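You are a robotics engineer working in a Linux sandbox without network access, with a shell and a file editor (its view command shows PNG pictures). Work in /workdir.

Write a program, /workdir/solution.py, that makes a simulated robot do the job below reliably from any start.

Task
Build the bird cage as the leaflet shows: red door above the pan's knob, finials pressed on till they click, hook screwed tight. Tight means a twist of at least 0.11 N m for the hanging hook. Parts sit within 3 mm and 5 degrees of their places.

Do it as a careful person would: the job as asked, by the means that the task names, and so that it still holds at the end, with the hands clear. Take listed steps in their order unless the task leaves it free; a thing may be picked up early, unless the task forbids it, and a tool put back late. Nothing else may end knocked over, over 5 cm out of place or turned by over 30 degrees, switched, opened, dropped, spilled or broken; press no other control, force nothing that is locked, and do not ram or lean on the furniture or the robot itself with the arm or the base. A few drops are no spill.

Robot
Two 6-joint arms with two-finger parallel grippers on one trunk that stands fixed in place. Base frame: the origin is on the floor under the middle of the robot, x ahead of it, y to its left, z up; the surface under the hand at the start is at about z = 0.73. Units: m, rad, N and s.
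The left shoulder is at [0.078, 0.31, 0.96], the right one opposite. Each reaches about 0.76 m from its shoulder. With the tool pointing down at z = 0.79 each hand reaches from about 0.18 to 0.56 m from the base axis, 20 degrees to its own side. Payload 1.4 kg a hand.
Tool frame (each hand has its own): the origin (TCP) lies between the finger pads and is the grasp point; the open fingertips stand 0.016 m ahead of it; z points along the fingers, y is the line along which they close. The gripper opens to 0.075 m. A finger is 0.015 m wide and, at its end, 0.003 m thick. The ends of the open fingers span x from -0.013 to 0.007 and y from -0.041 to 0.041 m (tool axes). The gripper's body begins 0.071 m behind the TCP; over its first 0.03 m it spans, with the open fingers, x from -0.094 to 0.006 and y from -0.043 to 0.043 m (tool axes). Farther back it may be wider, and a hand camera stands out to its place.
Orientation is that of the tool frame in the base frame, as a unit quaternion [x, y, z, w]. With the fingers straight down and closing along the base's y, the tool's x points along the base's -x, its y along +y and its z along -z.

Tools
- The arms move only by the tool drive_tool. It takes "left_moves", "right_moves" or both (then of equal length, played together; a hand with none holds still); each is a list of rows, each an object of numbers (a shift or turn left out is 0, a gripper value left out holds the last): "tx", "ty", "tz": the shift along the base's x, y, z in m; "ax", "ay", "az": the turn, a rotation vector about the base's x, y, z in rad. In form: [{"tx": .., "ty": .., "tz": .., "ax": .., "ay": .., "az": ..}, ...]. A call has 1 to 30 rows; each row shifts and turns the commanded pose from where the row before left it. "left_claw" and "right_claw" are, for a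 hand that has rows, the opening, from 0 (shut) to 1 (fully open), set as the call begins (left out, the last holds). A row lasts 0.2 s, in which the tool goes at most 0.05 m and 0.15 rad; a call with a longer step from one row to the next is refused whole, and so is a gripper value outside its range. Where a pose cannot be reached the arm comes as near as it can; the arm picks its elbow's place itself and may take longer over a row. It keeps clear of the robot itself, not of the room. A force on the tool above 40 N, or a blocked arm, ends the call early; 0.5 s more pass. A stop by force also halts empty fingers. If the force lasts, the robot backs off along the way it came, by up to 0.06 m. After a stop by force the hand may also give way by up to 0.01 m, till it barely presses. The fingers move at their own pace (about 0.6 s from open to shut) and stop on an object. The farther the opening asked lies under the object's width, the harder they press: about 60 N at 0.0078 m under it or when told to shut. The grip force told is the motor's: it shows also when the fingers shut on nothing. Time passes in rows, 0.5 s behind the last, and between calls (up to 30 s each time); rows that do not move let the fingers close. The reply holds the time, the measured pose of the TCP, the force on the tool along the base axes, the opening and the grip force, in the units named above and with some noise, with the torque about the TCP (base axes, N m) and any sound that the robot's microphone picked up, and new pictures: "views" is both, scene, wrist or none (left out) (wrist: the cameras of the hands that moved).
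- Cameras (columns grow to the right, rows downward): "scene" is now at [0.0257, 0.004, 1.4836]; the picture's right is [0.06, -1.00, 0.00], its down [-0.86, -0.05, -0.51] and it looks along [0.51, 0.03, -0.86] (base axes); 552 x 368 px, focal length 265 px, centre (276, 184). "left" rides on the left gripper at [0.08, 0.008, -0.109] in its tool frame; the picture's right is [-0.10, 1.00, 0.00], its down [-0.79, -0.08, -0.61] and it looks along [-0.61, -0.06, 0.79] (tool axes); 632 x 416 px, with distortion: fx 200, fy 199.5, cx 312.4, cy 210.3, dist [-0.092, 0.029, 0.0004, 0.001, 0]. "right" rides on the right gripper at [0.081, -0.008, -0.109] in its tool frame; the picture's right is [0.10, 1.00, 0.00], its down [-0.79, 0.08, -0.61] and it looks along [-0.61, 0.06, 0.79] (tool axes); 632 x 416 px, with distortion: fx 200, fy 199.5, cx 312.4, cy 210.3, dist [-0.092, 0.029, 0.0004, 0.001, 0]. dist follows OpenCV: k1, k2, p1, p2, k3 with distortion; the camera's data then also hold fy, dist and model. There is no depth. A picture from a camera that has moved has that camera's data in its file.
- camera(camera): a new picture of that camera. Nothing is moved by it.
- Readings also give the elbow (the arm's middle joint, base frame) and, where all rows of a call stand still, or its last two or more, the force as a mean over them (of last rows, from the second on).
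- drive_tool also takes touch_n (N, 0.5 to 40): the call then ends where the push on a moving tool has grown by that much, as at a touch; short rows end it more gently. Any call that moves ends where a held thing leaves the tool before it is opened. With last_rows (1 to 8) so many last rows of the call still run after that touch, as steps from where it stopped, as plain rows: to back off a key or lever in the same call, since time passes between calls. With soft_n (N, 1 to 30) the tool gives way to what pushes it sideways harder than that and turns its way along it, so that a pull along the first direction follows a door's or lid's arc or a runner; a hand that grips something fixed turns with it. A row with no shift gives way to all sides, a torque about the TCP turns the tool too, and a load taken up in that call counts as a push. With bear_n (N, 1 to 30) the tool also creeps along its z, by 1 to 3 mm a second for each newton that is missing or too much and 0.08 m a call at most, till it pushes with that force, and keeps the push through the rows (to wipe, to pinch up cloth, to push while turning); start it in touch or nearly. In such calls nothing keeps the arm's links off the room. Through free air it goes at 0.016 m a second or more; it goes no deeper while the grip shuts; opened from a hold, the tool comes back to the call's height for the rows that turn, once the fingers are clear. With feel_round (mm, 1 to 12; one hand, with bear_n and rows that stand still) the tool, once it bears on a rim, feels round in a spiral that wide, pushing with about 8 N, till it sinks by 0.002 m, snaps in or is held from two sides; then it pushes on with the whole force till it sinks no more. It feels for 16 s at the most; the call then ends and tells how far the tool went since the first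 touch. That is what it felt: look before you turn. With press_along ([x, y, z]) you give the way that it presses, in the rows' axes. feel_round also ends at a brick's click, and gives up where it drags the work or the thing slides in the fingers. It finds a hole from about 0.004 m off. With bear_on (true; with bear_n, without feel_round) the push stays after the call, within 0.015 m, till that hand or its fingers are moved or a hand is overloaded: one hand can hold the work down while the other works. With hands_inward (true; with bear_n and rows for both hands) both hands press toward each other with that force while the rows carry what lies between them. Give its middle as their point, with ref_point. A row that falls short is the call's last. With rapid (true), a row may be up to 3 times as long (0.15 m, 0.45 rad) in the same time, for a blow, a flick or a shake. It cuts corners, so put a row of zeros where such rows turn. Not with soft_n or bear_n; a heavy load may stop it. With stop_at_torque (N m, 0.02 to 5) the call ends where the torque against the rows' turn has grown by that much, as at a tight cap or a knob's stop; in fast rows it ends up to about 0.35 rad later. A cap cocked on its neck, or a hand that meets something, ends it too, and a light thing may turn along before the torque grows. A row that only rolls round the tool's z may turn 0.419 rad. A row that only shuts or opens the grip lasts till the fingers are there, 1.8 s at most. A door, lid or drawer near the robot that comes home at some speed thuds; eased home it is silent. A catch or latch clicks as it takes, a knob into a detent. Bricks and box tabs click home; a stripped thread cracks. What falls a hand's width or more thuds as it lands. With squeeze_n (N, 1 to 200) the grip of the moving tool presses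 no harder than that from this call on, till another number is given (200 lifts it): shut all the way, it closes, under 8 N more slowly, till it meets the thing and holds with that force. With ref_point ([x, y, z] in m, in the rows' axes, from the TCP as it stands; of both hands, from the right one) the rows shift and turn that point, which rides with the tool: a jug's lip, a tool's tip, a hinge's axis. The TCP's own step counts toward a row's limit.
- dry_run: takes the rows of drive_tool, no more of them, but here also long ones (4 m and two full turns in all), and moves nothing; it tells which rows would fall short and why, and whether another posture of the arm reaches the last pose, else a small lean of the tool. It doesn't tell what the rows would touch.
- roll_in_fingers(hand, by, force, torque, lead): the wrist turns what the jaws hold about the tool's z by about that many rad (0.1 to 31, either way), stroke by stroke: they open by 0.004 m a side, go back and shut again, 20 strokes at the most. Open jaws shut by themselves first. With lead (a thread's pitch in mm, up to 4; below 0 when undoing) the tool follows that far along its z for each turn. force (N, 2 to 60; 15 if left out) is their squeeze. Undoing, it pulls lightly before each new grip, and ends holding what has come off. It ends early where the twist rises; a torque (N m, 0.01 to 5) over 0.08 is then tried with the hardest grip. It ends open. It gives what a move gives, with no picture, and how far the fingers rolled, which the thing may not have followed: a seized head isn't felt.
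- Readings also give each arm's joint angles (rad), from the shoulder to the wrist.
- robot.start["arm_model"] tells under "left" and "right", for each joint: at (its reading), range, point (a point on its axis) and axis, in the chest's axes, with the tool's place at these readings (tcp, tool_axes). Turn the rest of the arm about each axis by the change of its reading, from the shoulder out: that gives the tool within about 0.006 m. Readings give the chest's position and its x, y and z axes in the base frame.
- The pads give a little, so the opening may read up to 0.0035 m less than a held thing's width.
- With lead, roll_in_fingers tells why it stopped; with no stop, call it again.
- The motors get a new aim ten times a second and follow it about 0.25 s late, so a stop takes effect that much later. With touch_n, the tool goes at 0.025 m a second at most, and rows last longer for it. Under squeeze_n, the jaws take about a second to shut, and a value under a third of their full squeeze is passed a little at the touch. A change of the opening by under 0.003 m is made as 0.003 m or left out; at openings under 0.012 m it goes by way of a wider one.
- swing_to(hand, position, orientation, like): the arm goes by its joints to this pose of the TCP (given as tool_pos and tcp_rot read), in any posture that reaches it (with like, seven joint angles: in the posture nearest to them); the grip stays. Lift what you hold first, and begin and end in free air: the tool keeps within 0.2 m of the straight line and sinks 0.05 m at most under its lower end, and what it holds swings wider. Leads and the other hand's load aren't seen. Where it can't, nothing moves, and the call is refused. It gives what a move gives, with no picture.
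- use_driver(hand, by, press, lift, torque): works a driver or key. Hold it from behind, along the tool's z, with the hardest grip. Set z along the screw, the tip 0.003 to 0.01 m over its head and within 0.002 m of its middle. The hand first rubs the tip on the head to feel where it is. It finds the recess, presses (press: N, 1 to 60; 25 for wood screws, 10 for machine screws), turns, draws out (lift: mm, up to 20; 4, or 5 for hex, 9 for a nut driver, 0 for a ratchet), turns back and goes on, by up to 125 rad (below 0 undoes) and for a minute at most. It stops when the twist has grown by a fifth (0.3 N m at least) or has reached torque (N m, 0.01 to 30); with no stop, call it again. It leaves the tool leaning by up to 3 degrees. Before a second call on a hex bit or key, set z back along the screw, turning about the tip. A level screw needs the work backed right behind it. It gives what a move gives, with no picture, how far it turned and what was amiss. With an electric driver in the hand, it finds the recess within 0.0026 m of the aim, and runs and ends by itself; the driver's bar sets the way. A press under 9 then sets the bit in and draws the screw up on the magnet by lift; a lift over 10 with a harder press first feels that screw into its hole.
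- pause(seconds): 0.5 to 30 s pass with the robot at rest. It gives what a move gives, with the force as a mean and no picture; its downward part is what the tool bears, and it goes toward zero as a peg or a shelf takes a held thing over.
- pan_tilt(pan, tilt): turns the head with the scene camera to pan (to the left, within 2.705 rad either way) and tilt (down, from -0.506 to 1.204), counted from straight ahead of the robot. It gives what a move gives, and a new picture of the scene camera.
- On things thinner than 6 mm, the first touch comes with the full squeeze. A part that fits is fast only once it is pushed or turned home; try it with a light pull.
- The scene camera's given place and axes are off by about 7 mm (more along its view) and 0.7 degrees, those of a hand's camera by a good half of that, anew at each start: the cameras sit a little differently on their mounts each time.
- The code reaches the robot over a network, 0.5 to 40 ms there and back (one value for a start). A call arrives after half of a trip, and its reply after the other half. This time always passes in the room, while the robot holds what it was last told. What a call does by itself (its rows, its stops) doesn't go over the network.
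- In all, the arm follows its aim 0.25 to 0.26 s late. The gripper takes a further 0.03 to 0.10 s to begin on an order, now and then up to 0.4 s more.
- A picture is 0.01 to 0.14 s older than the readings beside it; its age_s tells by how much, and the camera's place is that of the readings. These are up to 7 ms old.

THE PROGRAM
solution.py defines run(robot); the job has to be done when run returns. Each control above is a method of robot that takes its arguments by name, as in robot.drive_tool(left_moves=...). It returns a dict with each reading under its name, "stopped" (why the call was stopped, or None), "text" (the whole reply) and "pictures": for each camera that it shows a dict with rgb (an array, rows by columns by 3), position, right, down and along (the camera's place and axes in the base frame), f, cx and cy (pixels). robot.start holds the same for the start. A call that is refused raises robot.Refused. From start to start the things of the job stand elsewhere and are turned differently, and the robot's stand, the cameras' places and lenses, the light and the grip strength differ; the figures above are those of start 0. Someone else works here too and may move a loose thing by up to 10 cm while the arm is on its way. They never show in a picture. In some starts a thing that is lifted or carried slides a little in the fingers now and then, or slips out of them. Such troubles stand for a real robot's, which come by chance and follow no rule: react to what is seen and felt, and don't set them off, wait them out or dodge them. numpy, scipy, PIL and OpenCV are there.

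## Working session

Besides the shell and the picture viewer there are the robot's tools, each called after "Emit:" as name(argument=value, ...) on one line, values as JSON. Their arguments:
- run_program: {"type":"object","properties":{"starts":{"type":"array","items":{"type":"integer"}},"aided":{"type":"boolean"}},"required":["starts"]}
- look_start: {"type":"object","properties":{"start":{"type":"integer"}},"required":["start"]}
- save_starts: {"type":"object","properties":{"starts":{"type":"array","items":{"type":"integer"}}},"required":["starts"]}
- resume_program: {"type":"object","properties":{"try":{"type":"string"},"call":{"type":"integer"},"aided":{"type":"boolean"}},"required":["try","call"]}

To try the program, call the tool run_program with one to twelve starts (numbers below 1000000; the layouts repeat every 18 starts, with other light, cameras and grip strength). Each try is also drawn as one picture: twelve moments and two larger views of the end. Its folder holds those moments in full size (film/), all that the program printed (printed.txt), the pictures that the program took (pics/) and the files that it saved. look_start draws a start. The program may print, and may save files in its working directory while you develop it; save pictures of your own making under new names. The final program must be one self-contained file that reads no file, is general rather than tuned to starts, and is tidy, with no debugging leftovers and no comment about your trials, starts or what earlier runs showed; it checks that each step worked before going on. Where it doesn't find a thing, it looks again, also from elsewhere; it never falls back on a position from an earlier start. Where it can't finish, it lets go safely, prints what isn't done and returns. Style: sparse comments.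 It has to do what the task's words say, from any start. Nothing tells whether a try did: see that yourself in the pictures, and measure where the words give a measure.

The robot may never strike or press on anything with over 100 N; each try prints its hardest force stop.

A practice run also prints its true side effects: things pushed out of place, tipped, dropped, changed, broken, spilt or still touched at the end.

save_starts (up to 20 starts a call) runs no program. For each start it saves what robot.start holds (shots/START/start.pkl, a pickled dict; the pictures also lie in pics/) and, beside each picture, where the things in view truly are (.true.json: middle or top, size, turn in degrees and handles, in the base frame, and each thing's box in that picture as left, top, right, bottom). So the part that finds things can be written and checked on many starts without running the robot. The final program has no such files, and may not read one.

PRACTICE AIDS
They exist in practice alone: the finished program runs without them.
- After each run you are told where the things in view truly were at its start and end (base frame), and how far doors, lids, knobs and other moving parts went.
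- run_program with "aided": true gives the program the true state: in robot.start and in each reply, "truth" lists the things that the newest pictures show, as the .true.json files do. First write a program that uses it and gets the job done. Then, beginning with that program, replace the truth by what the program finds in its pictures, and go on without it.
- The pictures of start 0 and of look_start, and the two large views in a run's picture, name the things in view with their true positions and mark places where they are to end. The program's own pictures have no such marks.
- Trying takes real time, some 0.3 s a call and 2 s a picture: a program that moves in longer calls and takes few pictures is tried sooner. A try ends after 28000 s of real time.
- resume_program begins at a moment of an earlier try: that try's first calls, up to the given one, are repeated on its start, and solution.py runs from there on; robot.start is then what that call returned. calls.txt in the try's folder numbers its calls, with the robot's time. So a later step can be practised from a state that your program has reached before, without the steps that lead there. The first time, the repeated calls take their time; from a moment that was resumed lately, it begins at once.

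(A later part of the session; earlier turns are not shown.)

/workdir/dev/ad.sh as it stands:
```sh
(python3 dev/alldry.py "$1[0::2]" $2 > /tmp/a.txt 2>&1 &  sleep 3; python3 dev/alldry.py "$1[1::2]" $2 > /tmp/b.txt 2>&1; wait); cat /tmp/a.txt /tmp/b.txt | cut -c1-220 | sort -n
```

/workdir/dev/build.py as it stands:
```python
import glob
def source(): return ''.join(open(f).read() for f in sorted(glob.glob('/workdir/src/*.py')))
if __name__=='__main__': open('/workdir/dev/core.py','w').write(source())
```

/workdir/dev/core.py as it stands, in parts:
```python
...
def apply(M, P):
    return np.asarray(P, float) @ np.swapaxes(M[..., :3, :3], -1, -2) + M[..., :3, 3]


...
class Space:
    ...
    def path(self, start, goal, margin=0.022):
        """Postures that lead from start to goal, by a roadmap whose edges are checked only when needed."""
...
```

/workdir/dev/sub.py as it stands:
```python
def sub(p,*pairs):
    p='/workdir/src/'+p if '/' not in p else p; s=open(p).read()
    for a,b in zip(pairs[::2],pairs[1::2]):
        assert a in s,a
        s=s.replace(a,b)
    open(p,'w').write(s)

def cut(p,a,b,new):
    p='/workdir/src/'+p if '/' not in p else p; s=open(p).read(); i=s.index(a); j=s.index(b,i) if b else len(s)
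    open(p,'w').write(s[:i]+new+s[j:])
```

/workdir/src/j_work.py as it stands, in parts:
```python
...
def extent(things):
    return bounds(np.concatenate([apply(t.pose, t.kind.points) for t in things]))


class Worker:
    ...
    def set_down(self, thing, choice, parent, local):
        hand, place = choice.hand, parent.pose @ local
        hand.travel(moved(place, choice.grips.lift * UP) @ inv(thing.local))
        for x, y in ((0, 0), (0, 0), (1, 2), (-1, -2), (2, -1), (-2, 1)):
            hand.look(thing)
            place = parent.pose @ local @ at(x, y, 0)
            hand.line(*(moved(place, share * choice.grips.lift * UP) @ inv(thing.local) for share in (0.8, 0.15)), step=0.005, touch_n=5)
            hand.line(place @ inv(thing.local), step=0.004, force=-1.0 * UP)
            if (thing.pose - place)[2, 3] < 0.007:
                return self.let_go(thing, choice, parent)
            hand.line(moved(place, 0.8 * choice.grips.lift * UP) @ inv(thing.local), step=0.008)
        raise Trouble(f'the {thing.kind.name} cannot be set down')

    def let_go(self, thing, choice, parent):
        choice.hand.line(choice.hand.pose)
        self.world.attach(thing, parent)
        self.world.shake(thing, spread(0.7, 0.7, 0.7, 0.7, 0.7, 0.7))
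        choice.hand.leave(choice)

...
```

```bash
cd /workdir && cat src/k_job.py
```

```text
# ---------------------------------------------------------------- the job

CORNERS = [(x, y) for y in (70, -70) for x in (90, -90)]
PAN_SEAT = at(0, -12.2, 8.2)
BOSS_TOP, STUD_TOP, PITCH = 46.8, 57.8, 1.0
TIGHT = 0.25
HEADINGS = np.array([pose(rz(a)) for a in range(0, 360, 5)])
SEATS = {
    GRATE: [at(0, 0, 38)],
    CUP: [at(40 * s, 0, 45) for s in SIGNS],
    POST: [at(x, y, 14.2) for x, y in CORNERS],
    SHORT: [at(90 * s, 0, 45.8, 90 * s) for s in SIGNS],
    PERCH: [at(0, 28 * s, 137.1) for s in (1, -1)],
    LONG: [at(0, 70, 45.8)],
    DOOR: [at(0, -70, 45.8)],
    ROOF: [at(0, 0, 186.8)],
    FINIAL: [at(x, y, 195) for x, y in CORNERS],
    HOOK: [at(0, 0, 233.6)],
}


class WayIn:
    """How a part is led into its opening, one corner first. Sizes in mm, angles in degrees."""

    def __init__(self, corner, depth, lean=(0, 0), back=(0, 0), dip=2, above=5):
        self.corners = QUARTERS * np.r_[corner, 0] * MM
        self.lean, self.back = np.radians(np.r_[lean, 0]), np.r_[back, 0] * MM
        self.depth, self.dip, self.above = np.multiply((depth, dip, above), MM)

    def pose(self, corner, height, back, lean):
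        """The part in the frame of its seat."""
        side = np.sign(corner)
        return pose(rot(lean * np.cross(UP, side * self.lean)), corner - back * side * self.back + (self.depth + height) * UP) @ shift(*-corner)


WAYS_IN = {
    GRATE: WayIn((76.2, 58.2), 7.8, (2.5, 3), (2, 2), 3),
    CUP: WayIn((11, 11), 9, (8.5, 8.5), (1.2, 1.2), 3),
    POST: WayIn((5.9, 5.9), 31.6, (9, 9), (2, 2), 2),
    SHORT: WayIn((63.5, 2.9), 139.7, (1.5, 10), (1, 1.5), 2),
    LONG: WayIn((83.5, 2.9), 139.7, (1.2, 10), (1, 1.5), 2),
    DOOR: WayIn((83.5, 2.9), 139.7, (1.2, 10), (1, 1.5), 2),
    ROOF: WayIn((90, 70), 20.4),
    FINIAL: WayIn((1, 1), 12.2),
}


def level(M):
    return pose(rz(yaw_of(M)), M[:3, 3])


def pan_drawn(out, up=0):
    return at(0, -out, up) @ PAN_SEAT


class Job(Worker):
    onlooker = None

    # ---- base and pan

    def pickups(self):
        """For the parts that are taken from beside the standing cage: balls that cover the hand at each good grip."""
        found = []
        for thing in self.world.of_kind(PERCH, ROOF):
            grips = self.grips[thing.kind]
            balls, sources = hand_balls(grips.opening), [(None, [thing.pose, moved(thing.pose, grips.lift * UP)])]
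            tools = [[thing.pose @ moved(c.pose, d * c.away) for d in (0, 0.05)]
                     for hand in self.hands.values() for c in choices(hand, thing, grips, [], sources, enough=8)]
            if tools:
                found.append((np.array([[apply(T, balls[:, :3]) for T in pair] for pair in tools]), balls[:, 3]))
        return found

    def panel_heading(self):
        """1 or -1: which way along a short panel the left hand points when it takes it from the rack."""
        panel = self.one(SHORT).pose
        return np.sign(panel[:3, 0] @ (panel[:3, 3] - self.hands['left'].arm.chain.foot))

    def ease_of_work(self, B, pickups):
        """Roughly how far the joints stay from their limits, and the hands from the cage, while it is built at B."""
        left, right = (self.hands[side].arm for side in ('left', 'right'))
        toward = self.grips[SHORT].frames[:, 0, 0] * self.panel_heading()

        def rooms(arm, kind, seats, G):
            T = np.array([B @ seat @ G for seat in seats])
            return np.minimum(*(joint_room(arm.reach(moved(T, h * UP))) for h in (0, self.grips[kind].entry + 0.025)))

        def room(arm, kind, seats, usable=...):
            return rooms(arm, kind, seats, self.grips[kind].poses[usable]).max()

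        found = [room(left, POST, [seat]) for seat in SEATS[POST]] + [room(left, k, SEATS[k]) for k in (LONG, DOOR)]
        found += [room(right, FINIAL, [seat]) for seat in SEATS[FINIAL]] + [room(right, ROOF, SEATS[ROOF])]
        found += [max(min(room(left, SHORT, [a], toward > 0), room(right, SHORT, [b], toward < 0)) for a, b in (SEATS[SHORT], SEATS[SHORT][::-1]))]
        swings = [rooms(arm, HOOK, SEATS[HOOK][0] @ HEADINGS[::2], self.grips[HOOK].poses[:3]) for arm in (right, left)]
        found += [0.15 + max(np.minimum(swing, np.roll(swing, span, 0)).max() for swing in swings[:hands]) for hands, span in ((1, 8), (2, 13))]
        for P, radii in pickups:
            gaps = CAGE.distance(apply(inv(B), P.reshape(-1, 3))).reshape(P.shape[:-1]) - radii
            found.append(0.1 + 30 * min(gaps.min((1, 2)).max(), 0.02))
        return min(found) + 0.3 * np.mean(np.minimum(found, 0.4))

    def panel_score(self, B):
        """Score of the worst grip that the panels would need with the base at B and the posts in it."""
        base, posts = self.one(BASE), self.world.of_kind(POST)
        left, right = self.hands.values()
        kept = [(t, t.parent, t.local) for t in [base] + posts]
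        base.parent, base.local = None, B
        for post, seat in zip(posts, SEATS[POST]):
            post.parent, post.local = base, seat

        def score(kind, seat):
            panel, grips, targets = self.one(kind), self.grips[kind], self.targets(kind, seat, B)
            direct = choose([left], panel, grips, [panel.pose, moved(panel.pose, grips.lift * UP)], targets, enough=8)
            if direct and direct.score > 0.05:
                return direct.score
            relayed = choose([right], panel, grips, [], targets, enough=8)
            return max(direct.score if direct else -1, relayed.score - 0.05 if relayed else -1)

        worst = min(score(kind, seat) for kind in (SHORT, LONG, DOOR) for seat in SEATS[kind])
        for thing, parent, local in kept:
            thing.parent, thing.local = parent, local
        return worst

    def slide_base(self, route):
        """Grips a wall of the base and slides it over the table, as far along a route as one grip allows."""
        base, world = self.one(BASE), self.world
        for count in range(len(route), 0, -1):
            if choice := choose(self.free_hands(), base, self.grips[BASE], [base.pose], [(None, route[:count][::-1])]):
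                break
        else:
            raise Trouble('no hand can slide the base')
        hand = choice.hand
        self.park(self.other(hand))
        self.take(base, choice)
        try:
            for X in route[:count] + route[count - 1:count]:
                hand.line(X @ inv(level(base.pose)) @ hand.aimed, step=0.008, force=0 * UP)
                world.shake(base, spread(1, 1, 0.5, 0.7, 0.7, 1.5), choice.frame)
                world.tie(base, world.table, inv(world.table.pose) @ level(base.pose), spread(99, 99, 99, 0.2, 0.2, 99))
                hand.look(base)
                log('slid', mmdeg(untwist(inv(X) @ base.pose)), hand.force)
                if np.linalg.norm((hand.aimed - hand.pose)[:3, 3]) > 0.03:
                    raise Trouble('the base is stuck')
        finally:
            hand.line(hand.pose, force=0 * UP)
            place = level(inv(world.table.pose) @ base.pose)
            world.put(base, world.table, moved(place, -place[2, 3] * UP), spread(3, 3, 0.2, 0.1, 0.1, 2))
            hand.leave(choice)
        hand.look(*(t for t in world.things if t.rides_on(base)))
        self.expect(base)

    def pan_has_way(self, B, floor):
        """Whether the pan could be slid into a base that stands at B."""
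        poses = np.array([B @ pan_drawn(out) for out in (34, 95, 158)])
        reach = max(joint_room(hand.arm.reach(poses[:, None] @ self.grips[PAN].poses)).min(0).max() for hand in self.hands.values())
        return reach > 0.12 and floor.room(np.concatenate([apply(X, PAN.points) for X in poses])) > 0.006

    def turn_base(self):
        """Makes the base's slot face free table."""
        base = self.one(BASE)
        for _ in range(5):
            lane, floor = Floor(self.world, base, self.front, [self.one(PAN)]), Floor(self.world, base, self.front)
            if abs(wrap(yaw_of(base.pose) + 90)) < 20 and self.pan_has_way(base.pose, lane):
                return
            nodes = (node for _, node in floor.explore() if floor.nodes[node, 3] == 270 and self.pan_has_way(floor.pose(node), lane))
            node = next(nodes, None)
            if node is None:
                break
            self.slide_base(floor.route(node))
        raise Trouble('there is no room to slide the pan in')

    def bring_base_near(self):
        """Slides the base to where both hands can work on it. If the grate lies in the way, one hand takes it early."""
        self.make_sure(SHORT)
        base, grate, pickups = self.one(BASE), self.one(GRATE), self.pickups()

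        @cache
        def rough(x, y, yaw):
            return self.ease_of_work(pose(rz(yaw), (x, y, TABLE_Z)), pickups)

        @cache
        def ease(x, y, yaw):
            return rough(x, y, yaw) + min(self.panel_score(pose(rz(yaw), (x, y, TABLE_Z))) - 0.1, 0)

        def best(*ignored):
            floor, found = Floor(self.world, base, self.front, ignored), (-9, 0)
            places = [(2e-5 * effort, node, tuple(floor.nodes[node, [0, 1, 3]])) for effort, node in floor.explore()]
            places = [(rough(*p) - cost, cost, node, p) for cost, node, p in places if p[0] < 0.48 and abs(p[1]) < 0.13 and abs(p[2] - 270) < 20]
            for bound, cost, node, place in sorted(places, reverse=True)[:120]:
                if bound > found[0]:
                    found = max(found, (ease(*place) - cost, node))
            return *found, floor

        for _ in range(5):
            (gain, node, floor), (more, other, wider) = best(), best(grate)
            now = ease(*base.pose[:2, 3], yaw_of(base.pose))
            log('work pose', floor.nodes[node] * 1000, round(gain, 2), round(more, 2), round(now, 2))
            if more > gain + 0.08 and gain < 0.4:
                self.park(self.fetch(grate, self.targets(GRATE, SEATS[GRATE][0], wider.pose(other))).hand)
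            elif gain > now + 0.06:
                self.slide_base(floor.route(node))
            else:
                break
        if ease(*base.pose[:2, 3], yaw_of(base.pose)) < -0.3:
            raise Trouble('the base cannot be brought within reach')

    def fit_pan(self):
        base, pan = self.one(BASE), self.one(PAN)
        if not pan.in_hand:
            self.make_sure(BASE)
            self.turn_base()
        choice = self.fetch(pan, [(PAN_SEAT, [base.pose @ pan_drawn(*p) for p in ((34, 1), (95, 2), (158, 2), (158, 30))])])
        hand, aside = choice.hand, 0.0

        def tool(out, up):
            return base.pose @ shift(aside, 0, 0) @ pan_drawn(out, up) @ inv(pan.local)

        def goes_in(out, up):
            """The base slides under a few newtons, so a pan that catches shows only by lagging behind."""
            hand.line(tool(out, up), step=0.005, touch_n=6, trust=0)
            lag = (tool(out, up) - hand.pose)[:3, 3] @ base.pose[:3, 1]
            if lag > 0.005:
                self.world.shake(base, spread(1, 10, 0, 0, 0, 1))
            hand.look(pan, base)
            log('pan off', mmdeg(self.off_seat(pan, pan_drawn(out))), 'lag %.1f' % (lag * 1000), base.fit)
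            return self.off_seat(pan, pan_drawn(out))[1] > -0.007

        hand.travel(tool(158, 30))
        for up in (1.8, 2.8, 1.8, 0.8, 3.5, 1.8):
            hand.look(pan, base)
            self.expect(base)
            for out in (154, 150, 147, 144):
                hand.line(tool(out, up), trust=0.7)
                hand.look(pan, base)
                log('nose', (apply(inv(base.pose) @ pan.pose, [(-.074, .069, 0), (.074, .069, 0)]) * 1000 - (0, 0, 8.2)).ravel())
            if all(goes_in(*stage) for stage in ((126, up), (98, 1.5), (66, 1), (34, 1))):
                self.let_go(pan, choice, base)
                return hand.look(base, pan)
            # the corner that catches turns the base, which shows on which side it was
            aside = np.clip(aside + np.clip(0.06 * self.off_seat(pan, PAN_SEAT)[5], -0.002, 0.002), -0.005, 0.005)
            hand.line(tool(158, 2), step=0.006)
        raise Trouble('the pan does not go into its slot')

    def push_pan(self):
        """Pushes the pan home by its knob with shut fingers."""
        base, pan, world = self.one(BASE), self.one(PAN), self.world
        poke = Grips(PAN, [((0, -106, 10), range(0, 360, 15))], (0, 15, 30, 45), 15, 6, 0, 0, 0, gap=0)
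        choice = choose(self.free_hands(), pan, poke, [pan.pose], [(None, [base.pose @ pan_drawn(-10)])])
        if choice is None:
            raise Trouble("no hand reaches the pan's knob")
        hand = choice.hand
        self.park(self.other(hand))
        hand.travel(pan.pose @ moved(choice.pose, 0.04 * choice.away), width=0)
        hand.look(base, pan)
        hand.line(pan.pose @ choice.pose, step=0.008)
        gap = PAN.distance(apply(inv(pan.pose) @ hand.pose, hand_balls(0)[:, :3])).min()
        inward = base.pose[:3, 1]
        hand.line(moved(hand.pose, (gap - self.off_seat(pan, PAN_SEAT)[1] + 0.004) * inward), step=0.004, touch_n=6)
        world.shake(base, spread(2, 3, 0, 0, 0, 1))
        world.put(pan, base, PAN_SEAT, spread(1, 4, 0.3, 0.2, 0.2, 0.7))
        hand.line(moved(hand.pose, -0.01 * inward), moved(hand.pose, 0.05 * UP - 0.025 * inward))
        hand.look(base, pan)
        self.expect(base)
        if pan.fit < 0.5:
            self.guess(hand.picture, pan, base, [pan_drawn(out) for out in range(0, 45, 8)], spread(1, 4, 0.3, 0.2, 0.2, 0.7))
        log('pan off', mmdeg(self.off_seat(pan, PAN_SEAT)), mmdeg(world.doubt(pan, base)))
        if pan.fit < 0.3 or self.off_seat(pan, PAN_SEAT)[1] < -0.002:
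            raise Trouble('the pan is not home')
        pan.seated = base.seated = True

    # ---- parts that go in from above

    def off_seat(self, thing, seat):
        """Shift and turn of a part from its seat, in the axes of the base."""
        M = inv(self.one(BASE).pose) @ thing.pose
        return np.r_[M[:3, 3] - seat[:3, 3], rotvec(M[:3, :3] @ seat[:3, :3].T)]

    def look(self, hand, thing):
        for eye in (hand, self.onlooker):
            if eye:
                eye.look(self.one(BASE), thing)

    @staticmethod
    def targets(kind, seat, B):
        depth = WAYS_IN[kind].depth
        return [(seat @ turn, [moved(B @ seat @ turn, h * UP) for h in (depth / 30, depth / 2, depth + 0.03)]) for turn in kind.symmetries()]

    def fit(self, thing, seat):
        base, way = self.one(BASE), WAYS_IN[thing.kind]
        targets = self.targets(thing.kind, seat, base.pose)

        def tool(height):
            return base.pose @ shift(0, 0, height) @ seat @ inv(thing.local)

        for _ in range(3):
            self.onlooker = None
            choice = self.fetch(thing, targets, push=30 * (thing.kind is FINIAL))
            hand, seat = choice.hand, choice.seat
            hand.travel(tool(way.depth + 0.03))
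            self.look(hand, thing)
            if thing.kind in (SHORT, LONG, DOOR):
                self.call_onlooker(thing, choice)
            if not choice.has_slid(thing):
                break
        checkpoint(self, 'hover')
        for corner in (self.corners(thing, choice) * 6)[:6]:
            for near in (0.003, min(0.6 * way.depth, 0.012)) * self.lean_in(thing, choice, corner):
                hand.line(tool(0), step=0.005, force=-1.0 * UP, touch_n=5)
                self.look(hand, thing)
                log('down', mmdeg(self.off_seat(thing, seat)))
                off = self.off_seat(thing, seat)
                if self.press(thing, choice) if thing.kind is FINIAL else off[2] < near and np.abs(off[:2]).max() < 0.006:
                    return self.release(thing, choice, seat)
            hand.line(tool(way.depth + 0.008), step=0.005)
        raise Trouble(f'the {thing.kind.name} does not go in')

    def call_onlooker(self, thing, choice):
        """A hand sees its own panel only edge-on, so the other hand's camera watches the grooves."""
        hand, onlooker, way = choice.hand, self.other(choice.hand), WAYS_IN[thing.kind]
        seat = self.one(BASE).pose @ choice.seat
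        poses = [seat @ way.pose(corner, h, 0, lean) for corner in way.corners[:2] for h, lean in ((0, 1), (-way.depth, 0))]
        postures = [q for q in hand.arm.reach(np.array(poses) @ inv(thing.local)) if joint_room(q) > 0]
        if self.view(onlooker, apply(seat, way.corners + (way.depth + 0.01) * UP), 0.21, 20, seat[:3, 1], postures):
            self.onlooker = onlooker
            onlooker.look(thing, self.one(BASE))

    def corners(self, thing, choice):
        """Corners of a part that it can be led in with, the easiest first."""
        way, hand, base = WAYS_IN[thing.kind], choice.hand, self.one(BASE)
        space, found = Space(self.world, hand.arm, choice.grips.opening, [thing], NO_POINTS), []
        for corner in way.corners:
            Q = hand.arm.reach(np.array([base.pose @ choice.seat @ way.pose(corner, h, 0, 1) @ inv(thing.local) for h in (0.01, -0.004)]))
            if joint_room(Q).min() > 0.03:
                found.append((min(joint_room(Q).min(), 0.2) + 20 * min(space.clearance(Q).min(), 0.008), corner))
        return [corner for _, corner in sorted(found, key=lambda f: -f[0])]

    def lean_in(self, thing, choice, corner):
        """Dips one corner of the part into the opening, slides it to the wall and sets the part upright."""
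        base, hand, way = self.one(BASE), choice.hand, WAYS_IN[thing.kind]

        def tool(*state):
            return base.pose @ choice.seat @ way.pose(corner, *state) @ inv(thing.local)

        def lean_on(down, sideways, *states):
            force = (base.pose @ choice.seat)[:3, :3] @ unit(np.sign(corner) * way.back) * sideways - down * UP
            hand.line(*(tool(*state) for state in states), step=0.003, force=force, point=apply(thing.local, corner * (corner[0] < 0.05, 1, 1)))

        def tell(tag):
            M = inv(choice.seat) @ inv(base.pose) @ thing.pose
            p = (apply(M, corner) - corner - way.depth * UP) * 1000 * (np.sign(corner) + UP)
            log('  ', tag, p, np.degrees(rotvec(M[:3, :3])), hand.force)

        hand.line(tool(way.above, 1, 1), step=0.008)
        self.look(hand, thing)
        tell('hover %s' % np.sign(corner[:2]))
        lean_on(0.5, 0, (0.002, 1, 1), (-way.dip, 1, 1))
        tell('dip')
        if way.lean.any():
            lean_on(0.9, 0.7, (-way.dip, 0, 1))
            tell('slid')
            lean_on(1.6, 0.3, *[(-way.dip - 0.004 * t, 0, 1 - t) for t in (1 / 3, 2 / 3, 1)])
            tell('up')
        lean_on(1, 0, (-way.dip - 0.004, 0, 0))
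        self.look(hand, thing)
        tell('seen')
        lowest = inv(choice.seat) @ inv(base.pose) @ thing.pose
        return bool(apply(lowest, way.corners)[:, 2].max() < way.depth - 0.002)

    def press(self, thing, choice):
        """Pushes a finial down harder and harder; True once it is heard to snap on."""
        hand = choice.hand
        self.rig.heard, T = '', hand.pose
        for push in range(8, 33, 4):
            hand.line(T, force=-push * UP)
            if snapped := re.search('heard:.*(snap|click)', self.rig.heard):
                break
        hand.line(T, force=0 * UP)
        log('  pressed', push, bool(snapped), mmdeg(self.off_seat(thing, choice.seat)))
        return bool(snapped)

    def release(self, thing, choice, seat):
        """Lets go of a part, which settles into its seat, and checks that it has."""
        base = self.one(BASE)
        self.let_go(thing, choice, base)
        self.world.put(thing, base, seat, spread(1, 1, 1, 0.7, 0.7, 1))
        self.look(choice.hand, thing)
        log('seated', thing.kind.name, mmdeg(self.off_seat(thing, seat)), thing.points, thing.fit)
        if thing.kind is not FINIAL:
            self.expect(thing, 0.25)
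            if not self.sits(thing, seat):
                raise Trouble(f'the {thing.kind.name} does not sit right')

    def sits(self, thing, seat):
        offs = np.abs([self.off_seat(thing, seat @ turn) for turn in thing.kind.symmetries()])
        return (offs < spread(5, 5, 4, 5, 5, 8)).all(1).any()

    def fit_perch(self, thing, seat):
        """A perch is lowered past the top rails at an angle, then turned square over its cradles."""
        base = self.one(BASE)
        ways = [[shift(0, 0, h) @ seat for h in (0, 0.018)] + [at(0, 0, z, yaw) for z in (156, 185, 230)] for yaw in (-20, 20)]
        choice = self.fetch(thing, [([X @ turn for X in way], [base.pose @ X @ turn for X in way]) for way in ways for turn in PERCH.symmetries()])
        hand, way = choice.hand, choice.seat

        def tool(X):
            return base.pose @ X @ inv(thing.local)

        hand.travel(tool(way[4]))
        hand.look(thing, base)
        for _ in range(3):
            for X in (shift(0, 0, 0.012) @ way[3], way[2], way[1]):
                hand.line(tool(X), step=0.005, touch_n=5)
                hand.look(thing, base)
                log('perch', mmdeg(self.off_seat(thing, X)))
            hand.line(tool(way[0]), step=0.004, force=-0.7 * UP)
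            hand.look(thing, base)
            off = self.off_seat(thing, way[0])
            log('down', mmdeg(off))
            if off[2] + 0.08 * abs(off[4]) < 0.004:
                return self.release(thing, choice, way[0])
            hand.line(*map(tool, way[1:]), step=0.005)
        raise Trouble('the perch does not drop into its cradles')

    # ---- the hook

    def fit_hook(self, thing, seat):
        if thing.parent is not self.one(ROOF):
            self.start_thread(thing, seat)
        self.screw_down(thing)

    def start_thread(self, thing, seat):
        """Sets the nut on the stud and turns it under a light push until it has sunk onto the thread."""
        base, roof = self.one(BASE), self.one(ROOF)
        targets = [(X, [base.pose @ X @ at(0, 0, h, yaw) for h, yaw in ((0, 0), (30, 0), (0, -40), (0, -80))])
                   for X in seat @ at(0, 0, 11) @ HEADINGS[::3]]
        choice = self.fetch(thing, targets)
        hand, yaw = choice.hand, yaw_of(inv(roof.pose) @ base.pose @ choice.seat)

        def tool(height, turn):
            return roof.pose @ at(0, 0, height, yaw - turn) @ inv(thing.local)

        hand.travel(tool(STUD_TOP + 30, 0))
        hand.look(thing, roof)
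        checkpoint(self, 'hover')
        for _ in range(5):
            hand.line(tool(STUD_TOP + 5, 0), step=0.008)
            hand.look(thing, roof)
            hand.line(tool(STUD_TOP - 1, 0), step=0.003, force=-1.0 * UP)
            hand.line(*(tool(STUD_TOP - 3, turn) for turn in (20, 40, 60, 40, 20, 0, 20, 40, 60, 80)), force=-1.5 * UP)
            hand.look(thing, roof)
            M = inv(roof.pose) @ thing.pose
            log('thread', M[:3, 3] * 1000)
            if M[2, 3] < (STUD_TOP - 2) * MM and np.linalg.norm(M[:2, 3]) < 0.004:
                hand.line(hand.pose, force=0 * UP)
                self.world.put(thing, roof, at(0, 0, M[2, 3] / MM, yaw_of(M)), spread(0.2, 0.2, 0.7, 0.2, 0.2, 3))
                return hand.leave(choice)
            hand.line(*(tool(STUD_TOP + 5, turn) for turn in (80, 40)))
        raise Trouble('the hook does not go onto its stud')

    def widest_swing(self, thing):
        """The hand and the grip that can turn the hook farthest in one stroke, and the headings that they reach."""
        grips, found = self.grips[HOOK], []
        for hand, index in product(self.hands.values(), range(3)):
            axis = self.one(ROOF).pose @ shift(0, 0, thing.local[2, 3])
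            reached = np.tile(joint_room(hand.arm.reach(axis @ HEADINGS @ grips.poses[index])) > 0.08, 2)
            first = np.argmax(reached[1:] & ~reached[:-1]) + 1
            headings = 5 * (first + np.arange(min(np.argmin(reached[first:]), 34)))
            found.append((len(headings), Choice(hand, grips, index, None, 0), headings))
        _, choice, headings = max(found, key=lambda f: f[0])
        if len(headings) < 25:
            raise Trouble('no hand has room to turn the hook')
        return choice, headings

    def screw_down(self, thing):
        """Turns the nut in strokes, taking it each time with its ring along the fingers, until it is tight."""
        roof, world, (choice, headings) = self.one(ROOF), self.world, self.widest_swing(thing)
        hand, middle = choice.hand, np.median(headings)

        def tool(heading):
            return roof.pose @ at(0, 0, thing.local[2, 3] / MM, heading) @ choice.pose

        def heading():
            return middle + wrap(yaw_of(inv(roof.pose) @ hand.pose @ inv(choice.pose)) - middle)

        def arc(end):
            return [tool(a) for a in np.linspace(heading(), end, 8)[1:]]

        def along_ring(within):
            return headings[np.abs(wrap(headings - yaw_of(thing.local), 180)) < within]

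        self.park(self.other(hand))
        away = rz(yaw_of(roof.pose) + middle) @ choice.away
        hand.travel(moved(tool(middle), 0.06 * away), width=choice.grips.opening)
        for back in (0.025, 0):
            hand.look(roof)
            hand.line(moved(tool(middle), back * away), step=0.008)
        snug = False
        for _ in range(60):
            hand.look(roof)
            log('screw', thing.local[:3, 3] * 1000, round(yaw_of(thing.local)), thing.fit, snug)
            if thing.fit < 0.3:
                thing.astray = True
                raise Trouble('the hook has come off its stud')
            hand.line(*arc(along_ring(33)[-1]), turn=0.13)
            hand.shut(200 if snug else 20)
            start, twist = heading(), 0.0
            if snug:
                for k, end in enumerate(np.arange(start - 2, max(start - 32, headings[0]), -2)):
                    hand.line(tool(end), force=0 * UP)
                    twist = hand.torque[2]
                    log('  twist', k, twist)
                    if twist > TIGHT or (k > 3 and twist < 0.05):
                        break
                snug = twist >= 0.05
            else:
                push = 1.5 if thing.local[2, 3] > (STUD_TOP - 5) * MM else 0
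                snug = not hand.line(*arc(headings[0]), turn=0.1, force=-push * UP, stop_at_torque=0.11)
            hand.line(hand.pose, force=0 * UP)
            turned = start - heading()
            thing.local = thing.local @ at(0, 0, -PITCH * turned / 360, -turned)
            world.shake(thing, spread(0, 0, 0.2, 0, 0, 8))
            hand.open(choice.grips.opening)
            if twist > TIGHT:
                hand.look(roof)
                log('tight', thing.local[:3, 3] * 1000, twist)
                hand.leave(choice)
                if thing.local[2, 3] < (BOSS_TOP + 2) * MM:
                    return
                raise Trouble('the hook binds before it is down')
        raise Trouble('the hook does not get tight')

    # ---- the whole job

    def fit_next(self, kind, seat):
        """Fits the part of this kind that is already in hand, else the loose one nearest to the middle."""
        self.onlooker = None
        if kind is LONG:
            self.make_sure(kind)
        loose = [t for t in self.world.of_kind(kind) if not t.seated]
        thing = min(loose, key=lambda t: (t.home is None, abs(t.pose[1, 3])))
        if thing.in_hand or kind in (FINIAL, HOOK) or not self.sits(thing, seat):
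            {PERCH: self.fit_perch, HOOK: self.fit_hook}.get(kind, self.fit)(thing, seat)
        thing.seated = True

    def steps(self):
        yield 'finding the kit', self.survey
        yield 'the pan', self.fit_pan
        yield 'pushing the pan home', self.push_pan
        yield 'bringing the base within reach', self.bring_base_near
        yield 'the pan, which creeps as the base slides', self.push_pan
        for kind, seats in SEATS.items():
            for k, seat in enumerate(seats):
                yield f'{kind.name} {k + 1} of {len(seats)}', partial(self.fit_next, kind, seat)

    def attempt(self, step):
        self.world.berth = 0.0
        for tries_left in range(4, -1, -1):
            try:
                if tries_left < 4:
                    self.recover()
                if self.world.fences:
                    self.notice_changes()
                return step()
            except Trouble as trouble:
                log('TROUBLE', trouble)
                checkpoint(self, 'trouble')
                if not tries_left:
                    raise

    def give_up(self):
        """Puts back what the hands hold and takes them clear."""
        for hand in self.hands.values():
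            with suppress(Trouble):
                if hand.held:
                    self.put_back(hand)
            with suppress(Trouble):
                if hand.held:
                    hand.line(moved(hand.pose, (TABLE_Z - hand.held.pose[2, 3]) * UP), step=0.005, touch_n=3)
            with suppress(Trouble):
                hand.open(OPEN_WIDTH)
                self.park(hand)


def run(robot):
    job = Job(robot)
    steps = list(job.steps())
    for k, (_, step) in enumerate(steps):
        try:
            job.attempt(step)
        except Trouble as trouble:
            job.give_up()
            print(f'Stopped: {trouble}. Not done: ' + ', '.join(name for name, _ in steps[k:]))
            return
    print('The bird cage is built.')
```

```bash
cd /workdir && cat src/h_hand.py
```

```text
# ---------------------------------------------------------------- moving a hand

ROW_KEYS = ('tx', 'ty', 'tz', 'ax', 'ay', 'az')
DEADBAND = np.array([2.6, 4.7, 3.8, 2.7, 4.0, 3.0]) * 1e-3


class Trouble(Exception):
    """A step has not worked."""


def row(shift=(0, 0, 0), turn=(0, 0, 0)):
    return dict(zip(ROW_KEYS, map(float, np.r_[shift, turn])))


def row_between(A, B):
    return row(B[:3, 3] - A[:3, 3], rotvec(B[:3, :3] @ A[:3, :3].T))


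def steps_between(A, B, step, turn):
    return 1 + int(max(np.linalg.norm(B[:3, 3] - A[:3, 3]) / step, np.linalg.norm(rotvec(B[:3, :3] @ A[:3, :3].T)) / turn))


class Rig:
    """The robot and the world as it is known."""

    def __init__(self, robot):
        self.robot, self.world = robot, World(robot.start)
        self.reply, self.heard = robot.start, ''

    def call(self, name, **arguments):
        try:
            self.reply = getattr(self.robot, name)(**arguments)
        except self.robot.Refused as refusal:
            raise Trouble(f'{name} was refused: {refusal}')
        self.heard += self.reply['text']
        for side, arm in self.world.arms.items():
            if side + '_joint angles' in self.reply:
                arm.read(self.reply)
        return self.reply

    def picture(self, camera):
        return Picture(camera, self.call('camera', camera=camera)['pictures'][camera])


class Hand:
    def __init__(self, rig, side):
        self.rig, self.side, self.world = rig, side, rig.world
        self.arm = self.world.arms[side]
        self.goal, self.lead, self.strain = self.arm.q.copy(), np.zeros(6), np.zeros(6)
        self.force, self.torque = np.zeros((2, 3))
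        self.picture = self.held = self.choice = None
        self.grip_width = 0.0

    @property
    def pose(self):
        return self.arm.pose

    @property
    def aimed(self):
        return self.arm.chain.tool(self.arm.true_joints(self.goal))

    def drive(self, rows, width=None, **options):
        """Plays rows; True if they ran to their end."""
        if width is not None:
            options[self.side + '_claw'] = float(np.clip(width / OPEN_WIDTH, 0, 1))
        for k in range(0, len(rows), 30):
            reply = self.rig.call('drive_tool', **{self.side + '_moves': rows[k:k + 30]}, views='none', **options)
            self.force, self.torque = (np.array(reply[self.side + key]) for key in ('_force', '_torque'))
            if self.held and self.arm.width < min(self.grip_width, self.choice.grips.width) - 0.003:
                self.lose()
            if 'would meet' in reply['text']:
                self.goal, self.world.berth = self.arm.q.copy(), self.world.berth + 0.012
                raise Trouble(f'the {self.side} arm came too near the robot')
            if reply['stopped'] or 'out of reach' in reply['text']:
                return False
        return True

    def shut(self, squeeze=200):
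        self.drive([row()], width=0, squeeze_n=squeeze)
        self.grip_width = self.arm.width

    def open(self, width):
        self.held, self.arm.load = None, 0.0
        self.drive([row()], width=width)

    def lose(self):
        thing, self.goal, self.strain = self.held, self.arm.q.copy(), np.zeros(6)
        self.world.attach(thing, self.world.table)
        thing.astray = True
        self.leave(self.choice)
        raise Trouble(f'the {thing.kind.name} slipped out')

    def leave(self, choice):
        """Opens the fingers and draws them away from a part."""
        self.open(choice.grips.opening)
        away = self.pose[:3, :3] @ choice.pose[:3, :3].T @ choice.away
        for distance in (0.045, 0.03, 0.015):
            with suppress(Trouble):
                return self.line(moved(self.pose, distance * away), step=0.01)

    def follow(self, Q, pauses=(), trust=1.0, push=None, **options):
        """Goes through postures, each a row apart. The command leads each joint by its friction.

        'trust' is the share of the remaining error that is put down to the arm and not to a touch.
        'push' are joint torques to build up on the way."""
        goal, lead, command, rows = self.goal, self.lead, self.goal + self.lead + self.strain, []
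        strain = np.zeros(6) if push is None else push / STIFFNESS
        Q = list(Q) + [Q[-1]] * int(np.abs(strain - self.strain).max() / 0.03 + 1 - len(Q))
        for k, (q, bent) in enumerate(zip(Q, np.linspace(self.strain, strain, len(Q) + 1)[1:])):
            goal, lead = q, np.clip(lead + 4 * (q - goal), -DEADBAND, DEADBAND)
            before, command = command, goal + lead + bent
            rows += [row_between(*self.arm.chain.tool([before, command]))] + [row()] * (k in pauses)
        done = self.drive(rows + [row()], **options)
        self.goal, self.lead, self.strain = goal + (trust if done else 1) * (self.arm.q - goal), lead, strain * done
        return done

    def go(self, goal, width=None, skip=()):
        """Travels to a posture along a clear path."""
        space = Space(self.world, self.arm, max(self.arm.width, width or 0), skip)
        corners = space.path(self.arm.q, goal) if joint_room(goal) > 0 else None
        if corners is None:
            raise Trouble(f'no clear way for the {self.side} hand')
        Q, pauses = [], []
        for a, b in zip([self.goal] + corners, corners):
            fine = self.arm.chain.tool(np.linspace(a, b, 9))
            count = max(np.abs(b - a).max() / 0.16, np.linalg.norm(np.diff(fine[:, :3, 3], axis=0), axis=1).max() * 8 / 0.036,
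                        max(np.linalg.norm(rotvec(A[:3, :3].T @ B[:3, :3])) for A, B in zip(fine, fine[1:])) * 8 / 0.12)
            Q += list(np.linspace(a, b, int(count) + 2)[1:])
            pauses.append(len(Q) - 1)
        if not self.follow(Q, pauses, width=width):
            raise Trouble(f'the {self.side} hand was stopped on its way')

    def travel(self, T, **options):
        self.go(self.arm.aim(T), **options)

    def line(self, *goals, step=0.015, turn=0.08, force=None, point=(0, 0, 0), trust=0.4, **options):
        """Moves the tool on straight lines through some poses, and ends pushing with a force at a point of it."""
        Q = []
        for A, B in zip((self.aimed,) + goals, goals):
            count = steps_between(A, B, step, min(turn, 10 * step))
            Q += [self.arm.aim(between(A, B, (k + 1) / count)) for k in range(count)]
        if joint_room(np.array(Q)).min() < -0.005:
            raise Trouble(f'out of reach for the {self.side} hand')
        if force is None:
            return self.follow(Q, trust=trust, **options)
        return self.follow(Q, trust=0, push=self.arm.chain.torques(Q[-1], force, point), **options)

    def look(self, *watch):
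        self.picture = self.rig.picture(self.side)
        self.world.see(self.picture, watch)
```

```bash
cd /workdir && cat > /tmp/e1.py <<'EOF'
import sys; sys.path.insert(0,'/workdir/dev')
from sub import *
sub('j_work.py',
"""            if (thing.pose - place)[2, 3] < 0.007:
                return self.let_go(thing, choice, parent)
""",
"""            above = extent([thing])[0][2] - apply(place, thing.kind.points)[:, 2].min()
            if above < 0.012 if parent is self.world.table else (thing.pose - place)[2, 3] < 0.007:
                return self.let_go(thing, choice, parent)
""")
EOF
python3 /tmp/e1.py && python3 dev/build.py && echo "dict()" > dev/cfg.txt && export OMP_NUM_THREADS=1 && time bash dev/ad.sh "range(18)"
```

```text
0 ok 16s base [410.  50.] -82 ease 0.42 [(np.float64(0.3), np.float64(0.3), np.float64(0.3))] slides 6 picks 20  told 2 relays 1 low []
1 ok 18s base [370.  50.] -75 ease 0.49 [(np.float64(0.43), np.float64(0.43), np.float64(0.43))] slides 5 picks 20 early told 2 relays 1 low []
2 ok 20s base [390.  -0.] -83 ease 0.43 [(np.float64(0.42), np.float64(0.42), np.float64(0.42))] slides 16 picks 20 early told 2 relays 1 low []
3 ok 22s base [370.  50.] -75 ease 0.49 [(np.float64(0.43), np.float64(0.43), np.float64(0.43))] slides 5 picks 20 early told 2 relays 1 low []
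4 ok 21s base [380.  50.] -83 ease 0.49 [(np.float64(0.42), np.float64(0.43), np.float64(0.42))] slides 6 picks 20  told 2 relays 1 low []
5 ok 18s base [370.  40.] -75 ease 0.50 [(np.float64(0.44), np.float64(0.44), np.float64(0.44))] slides 5 picks 20  told 2 relays 1 low []
6 ok 15s base [380.  -0.] -83 ease 0.43 [(np.float64(0.43), np.float64(0.43), np.float64(0.43))] slides 6 picks 20  told 2 relays 1 low []
7 ok 17s base [380. -50.] -90 ease 0.44 [(np.float64(0.42), np.float64(0.42), np.float64(0.42))] slides 10 picks 20 early told 2 relays 1 low []
8 ok 14s base [400. -80.] -97 ease 0.33 [(np.float64(0.33), np.float64(0.33), np.float64(0.33))] slides 4 picks 20  told 2 relays 1 low []
9 ok 18s base [370. -30.] -90 ease 0.42 [(np.float64(0.42), np.float64(0.42), np.float64(0.42))] slides 5 picks 21  told 2 relays 1 low []
10 ok 17s base [380. -70.] -97 ease 0.45 [(np.float64(0.45), np.float64(0.45), np.float64(0.45))] slides 7 picks 20 early told 2 relays 1 low []
11 ok 16s base [370.  50.] -75 ease 0.49 [(np.float64(0.43), np.float64(0.43), np.float64(0.43))] slides 5 picks 20  told 2 relays 1 low []
12 ok 14s base [370. -30.] -90 ease 0.42 [(np.float64(0.42), np.float64(0.42), np.float64(0.42))] slides 5 picks 20  told 2 relays 1 low []
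13 ok 18s base [370. 100.] -75 ease 0.35 [(np.float64(0.15), np.float64(0.15), np.float64(0.15))] slides 5 picks 20 early told 2 relays 1 low [('finial', -0.26)]
14 ok 15s base [410.  20.] -75 ease 0.39 [(np.float64(0.39), np.float64(0.4), np.float64(0.39))] slides 4 picks 20  told 2 relays 1 low []
15 ok 17s base [390. -60.] -98 ease 0.44 [(np.float64(0.44), np.float64(0.44), np.float64(0.44))] slides 5 picks 20  told 2 relays 1 low []
16 ok 14s base [370. -30.] -98 ease 0.42 [(np.float64(0.38), np.float64(0.42), np.float64(0.38))] slides 5 picks 20  told 2 relays 1 low []
17 ok 18s base [440.  50.] -75 ease 0.31 [(np.float64(0.24), np.float64(0.24), np.float64(0.24))] slides 5 picks 20 early told 2 relays 1 low [('finial', -0.24)]
real	2m46.212s
user	5m8.762s
sys	0m1.188s
```

```bash
cd /workdir && cat dev/harness.py && cat dev/build.py && cat dev/t.sh
```

```text
"""Development wrapper: tracing, overlays, checkpoints."""
import sys,pickle,time,os,traceback,re
sys.path.insert(0,'/workdir/dev')
import core
from core import *
np.set_printoptions(suppress=True,linewidth=200,precision=1)
S=dict(n=0,pic=0,t0=time.time(),job=None,time=0)
def log(*a):
    with open('trace.txt','a') as f: print(f"[{S['n']}]",*a,file=f)
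core.log=log
def mmdeg(v): return np.r_[v[:3]*1000,np.degrees(v[3:])]
core.mmdeg=mmdeg
def overlay(w,pic):
    raw=pic.raw; im=cv2.resize(raw[:,:,::-1],None,fx=2,fy=2,interpolation=cv2.INTER_CUBIC)
    im=(255*(im/255.)**0.8).astype(np.uint8); o=w.outline(pic,4)
    if len(o.uv):
        o.scan(4); a=o.agree(np.zeros(len(o.uv)))
        for uv,g in zip(o.uv,a): cv2.circle(im,tuple(np.round(((uv+.5)*2-.5)*8).astype(int)),5,(0,255,0) if g>.5 else (255,0,255),-1,cv2.LINE_AA,3)
    return im if pic.camera=='scene' else im[::-1,::-1]
_pi=Picture.__init__
def pi(self,camera,data): _pi(self,camera,data); self.raw=data['rgb']; self.data={k:v for k,v in data.items()}
Picture.__init__=pi
_see=World.see
def see(self,pic,watch=()):
    before={t:t.local for t in self.things}; cam=self.camera_pose(pic)
    os.makedirs('ov',exist_ok=True)
    if S.get('keep'): pickle.dump((Dump.dumps((self,pic.camera,pic.data,watch))),open(f"ov/{S['n']}.pkl",'wb'))
    r=_see(self,pic,watch)
    e=mmdeg(untwist(inv(cam)@self.camera_pose(pic)))
    log('see',pic.camera,'inn %.1f %.2f'%(np.linalg.norm(e[:3]),np.linalg.norm(e[3:])),*[f"{t.kind.name}:{t.fit:.2f}/{t.points} {mmdeg(untwist(inv(before[t])@t.local))}" for t in watch])
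    cv2.imwrite(f"ov/{S['n']}.jpg",overlay(self,pic),[1,88]); return r
World.see=see
_call=Rig.call
def call(self,name,**k):
    S['n']+=1; r=_call(self,name,**k); S['time']=r.get('time_s',S['time'])
    if 'truth' in r: S['truth']=r['truth']
    if name!='camera':
        h='left' if 'left_moves' in k or k.get('hand')=='left' else 'right'
        extra=[l for l in r['text'].split('\n') if not re.match(r'(time_s|left_|right_|chest|head pan|(left|right) joints allow)',l)]
        log(name,h[0],len(k.get(h+'_moves',())),{a:(round(b,2) if isinstance(b,float) else b) for a,b in k.items() if 'moves' not in a and a!='views'} or '','t',S['time'],'F',r.get(h+'_force'),'w %.1f'%(1000*r.get(h+'_gripper_width',0)),*extra)
    return r
Rig.call=call
KINDS={k:v for k,v in vars(core).items() if isinstance(v,Kind)}
class Dump(pickle.Pickler):
    def persistent_id(self,o):
        if isinstance(o,Kind):
            for k,v in KINDS.items():
                if v is o: return k
        if isinstance(o,(Picture,)) or (S['job'] is not None and o is S['job'].rig.robot): return 'none'
    @staticmethod
    def dumps(o):
        import io; f=io.BytesIO(); Dump(f).dump(o); return f.getvalue()
class Load(pickle.Unpickler):
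    def persistent_load(self,p): return KINDS.get(p)
    @staticmethod
    def loads(b):
        import io; return Load(io.BytesIO(b)).load()
def checkpoint(job,tag):
    os.makedirs('ck',exist_ok=True); rep=job.rig.reply; job.rig.reply=None; pat=job.patterns; job.patterns={}
    open(f"ck/{S['n']}.pkl",'wb').write(Dump.dumps((job,S['n'],tag))); job.rig.reply=rep; job.patterns=pat
    log('== checkpoint',tag,'real %.0f'%(time.time()-S['t0']))
core.checkpoint=checkpoint
def truth_of(job):
    out=[]
    for t in (S.get('truth') or {}).get('things',[]) if isinstance(S.get('truth'),dict) else (S.get('truth') or []):
        out.append('%s %s %s'%(t['name'],np.round(np.array(t['centre'])*1000).astype(int).tolist(),t.get('size')))
    return out
_fa=Worker.find_again
def fa(self,thing,pic,*a):
    r=_fa(self,thing,pic,*a)
    if pic.camera=='scene': log('truth',[l for l in truth_of(self) if thing.kind.name.split()[-1] in l])
    return r
Worker.find_again=fa
def fixup(job):
    job.world.berth=0
    for h in job.hands.values():
        if not hasattr(h,'goal'): h.goal,h.lead=h.arm.q.copy(),h.command-h.arm.q
        if not hasattr(h,'strain'): h.strain=np.zeros(6)
        if not hasattr(h,'held'): h.held=h.choice=None; h.grip_width=0
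    for t in job.world.things:
        if not hasattr(t,'sought'): t.sought=False
        if not hasattr(t,'home'): t.home=None; t.astray=False
        if not getattr(t,'votes',None):
            t.votes,t.turned={},0
            if t.kind in (BASE,SHORT,LONG,DOOR): t.votes={f:10.*(f==(t.kind,0)) for f in ([(BASE, 0), (BASE, 180)] if t.kind is BASE else [(SHORT, 0), (SHORT, 180), (LONG, 0), (DOOR, 0)])}
    if os.path.exists('/workdir/dev/fix.py'): exec(open('/workdir/dev/fix.py').read())
def begin(robot,resume=None):
    S['keep']=True
    if resume and robot.start.get('time_s',1)>0:
        job,S['n'],tag=Load.loads(open('/workdir/runs/%s/ck/%d.pkl'%resume,'rb').read()); job.rig.robot=robot; job.grips=make_grips(); fixup(job)
    else: job=Job(robot)
    S['job']=job; return job
import glob
def source(): return ''.join(open(f).read() for f in sorted(glob.glob('/workdir/src/*.py')))
if __name__=='__main__': open('/workdir/dev/core.py','w').write(source())
awk -v a=$2 -v b=$3 '{n=substr($1,2)+0} n>=a&&n<=b' runs/$1/trace.txt | cut -c1-${4:-200}
```

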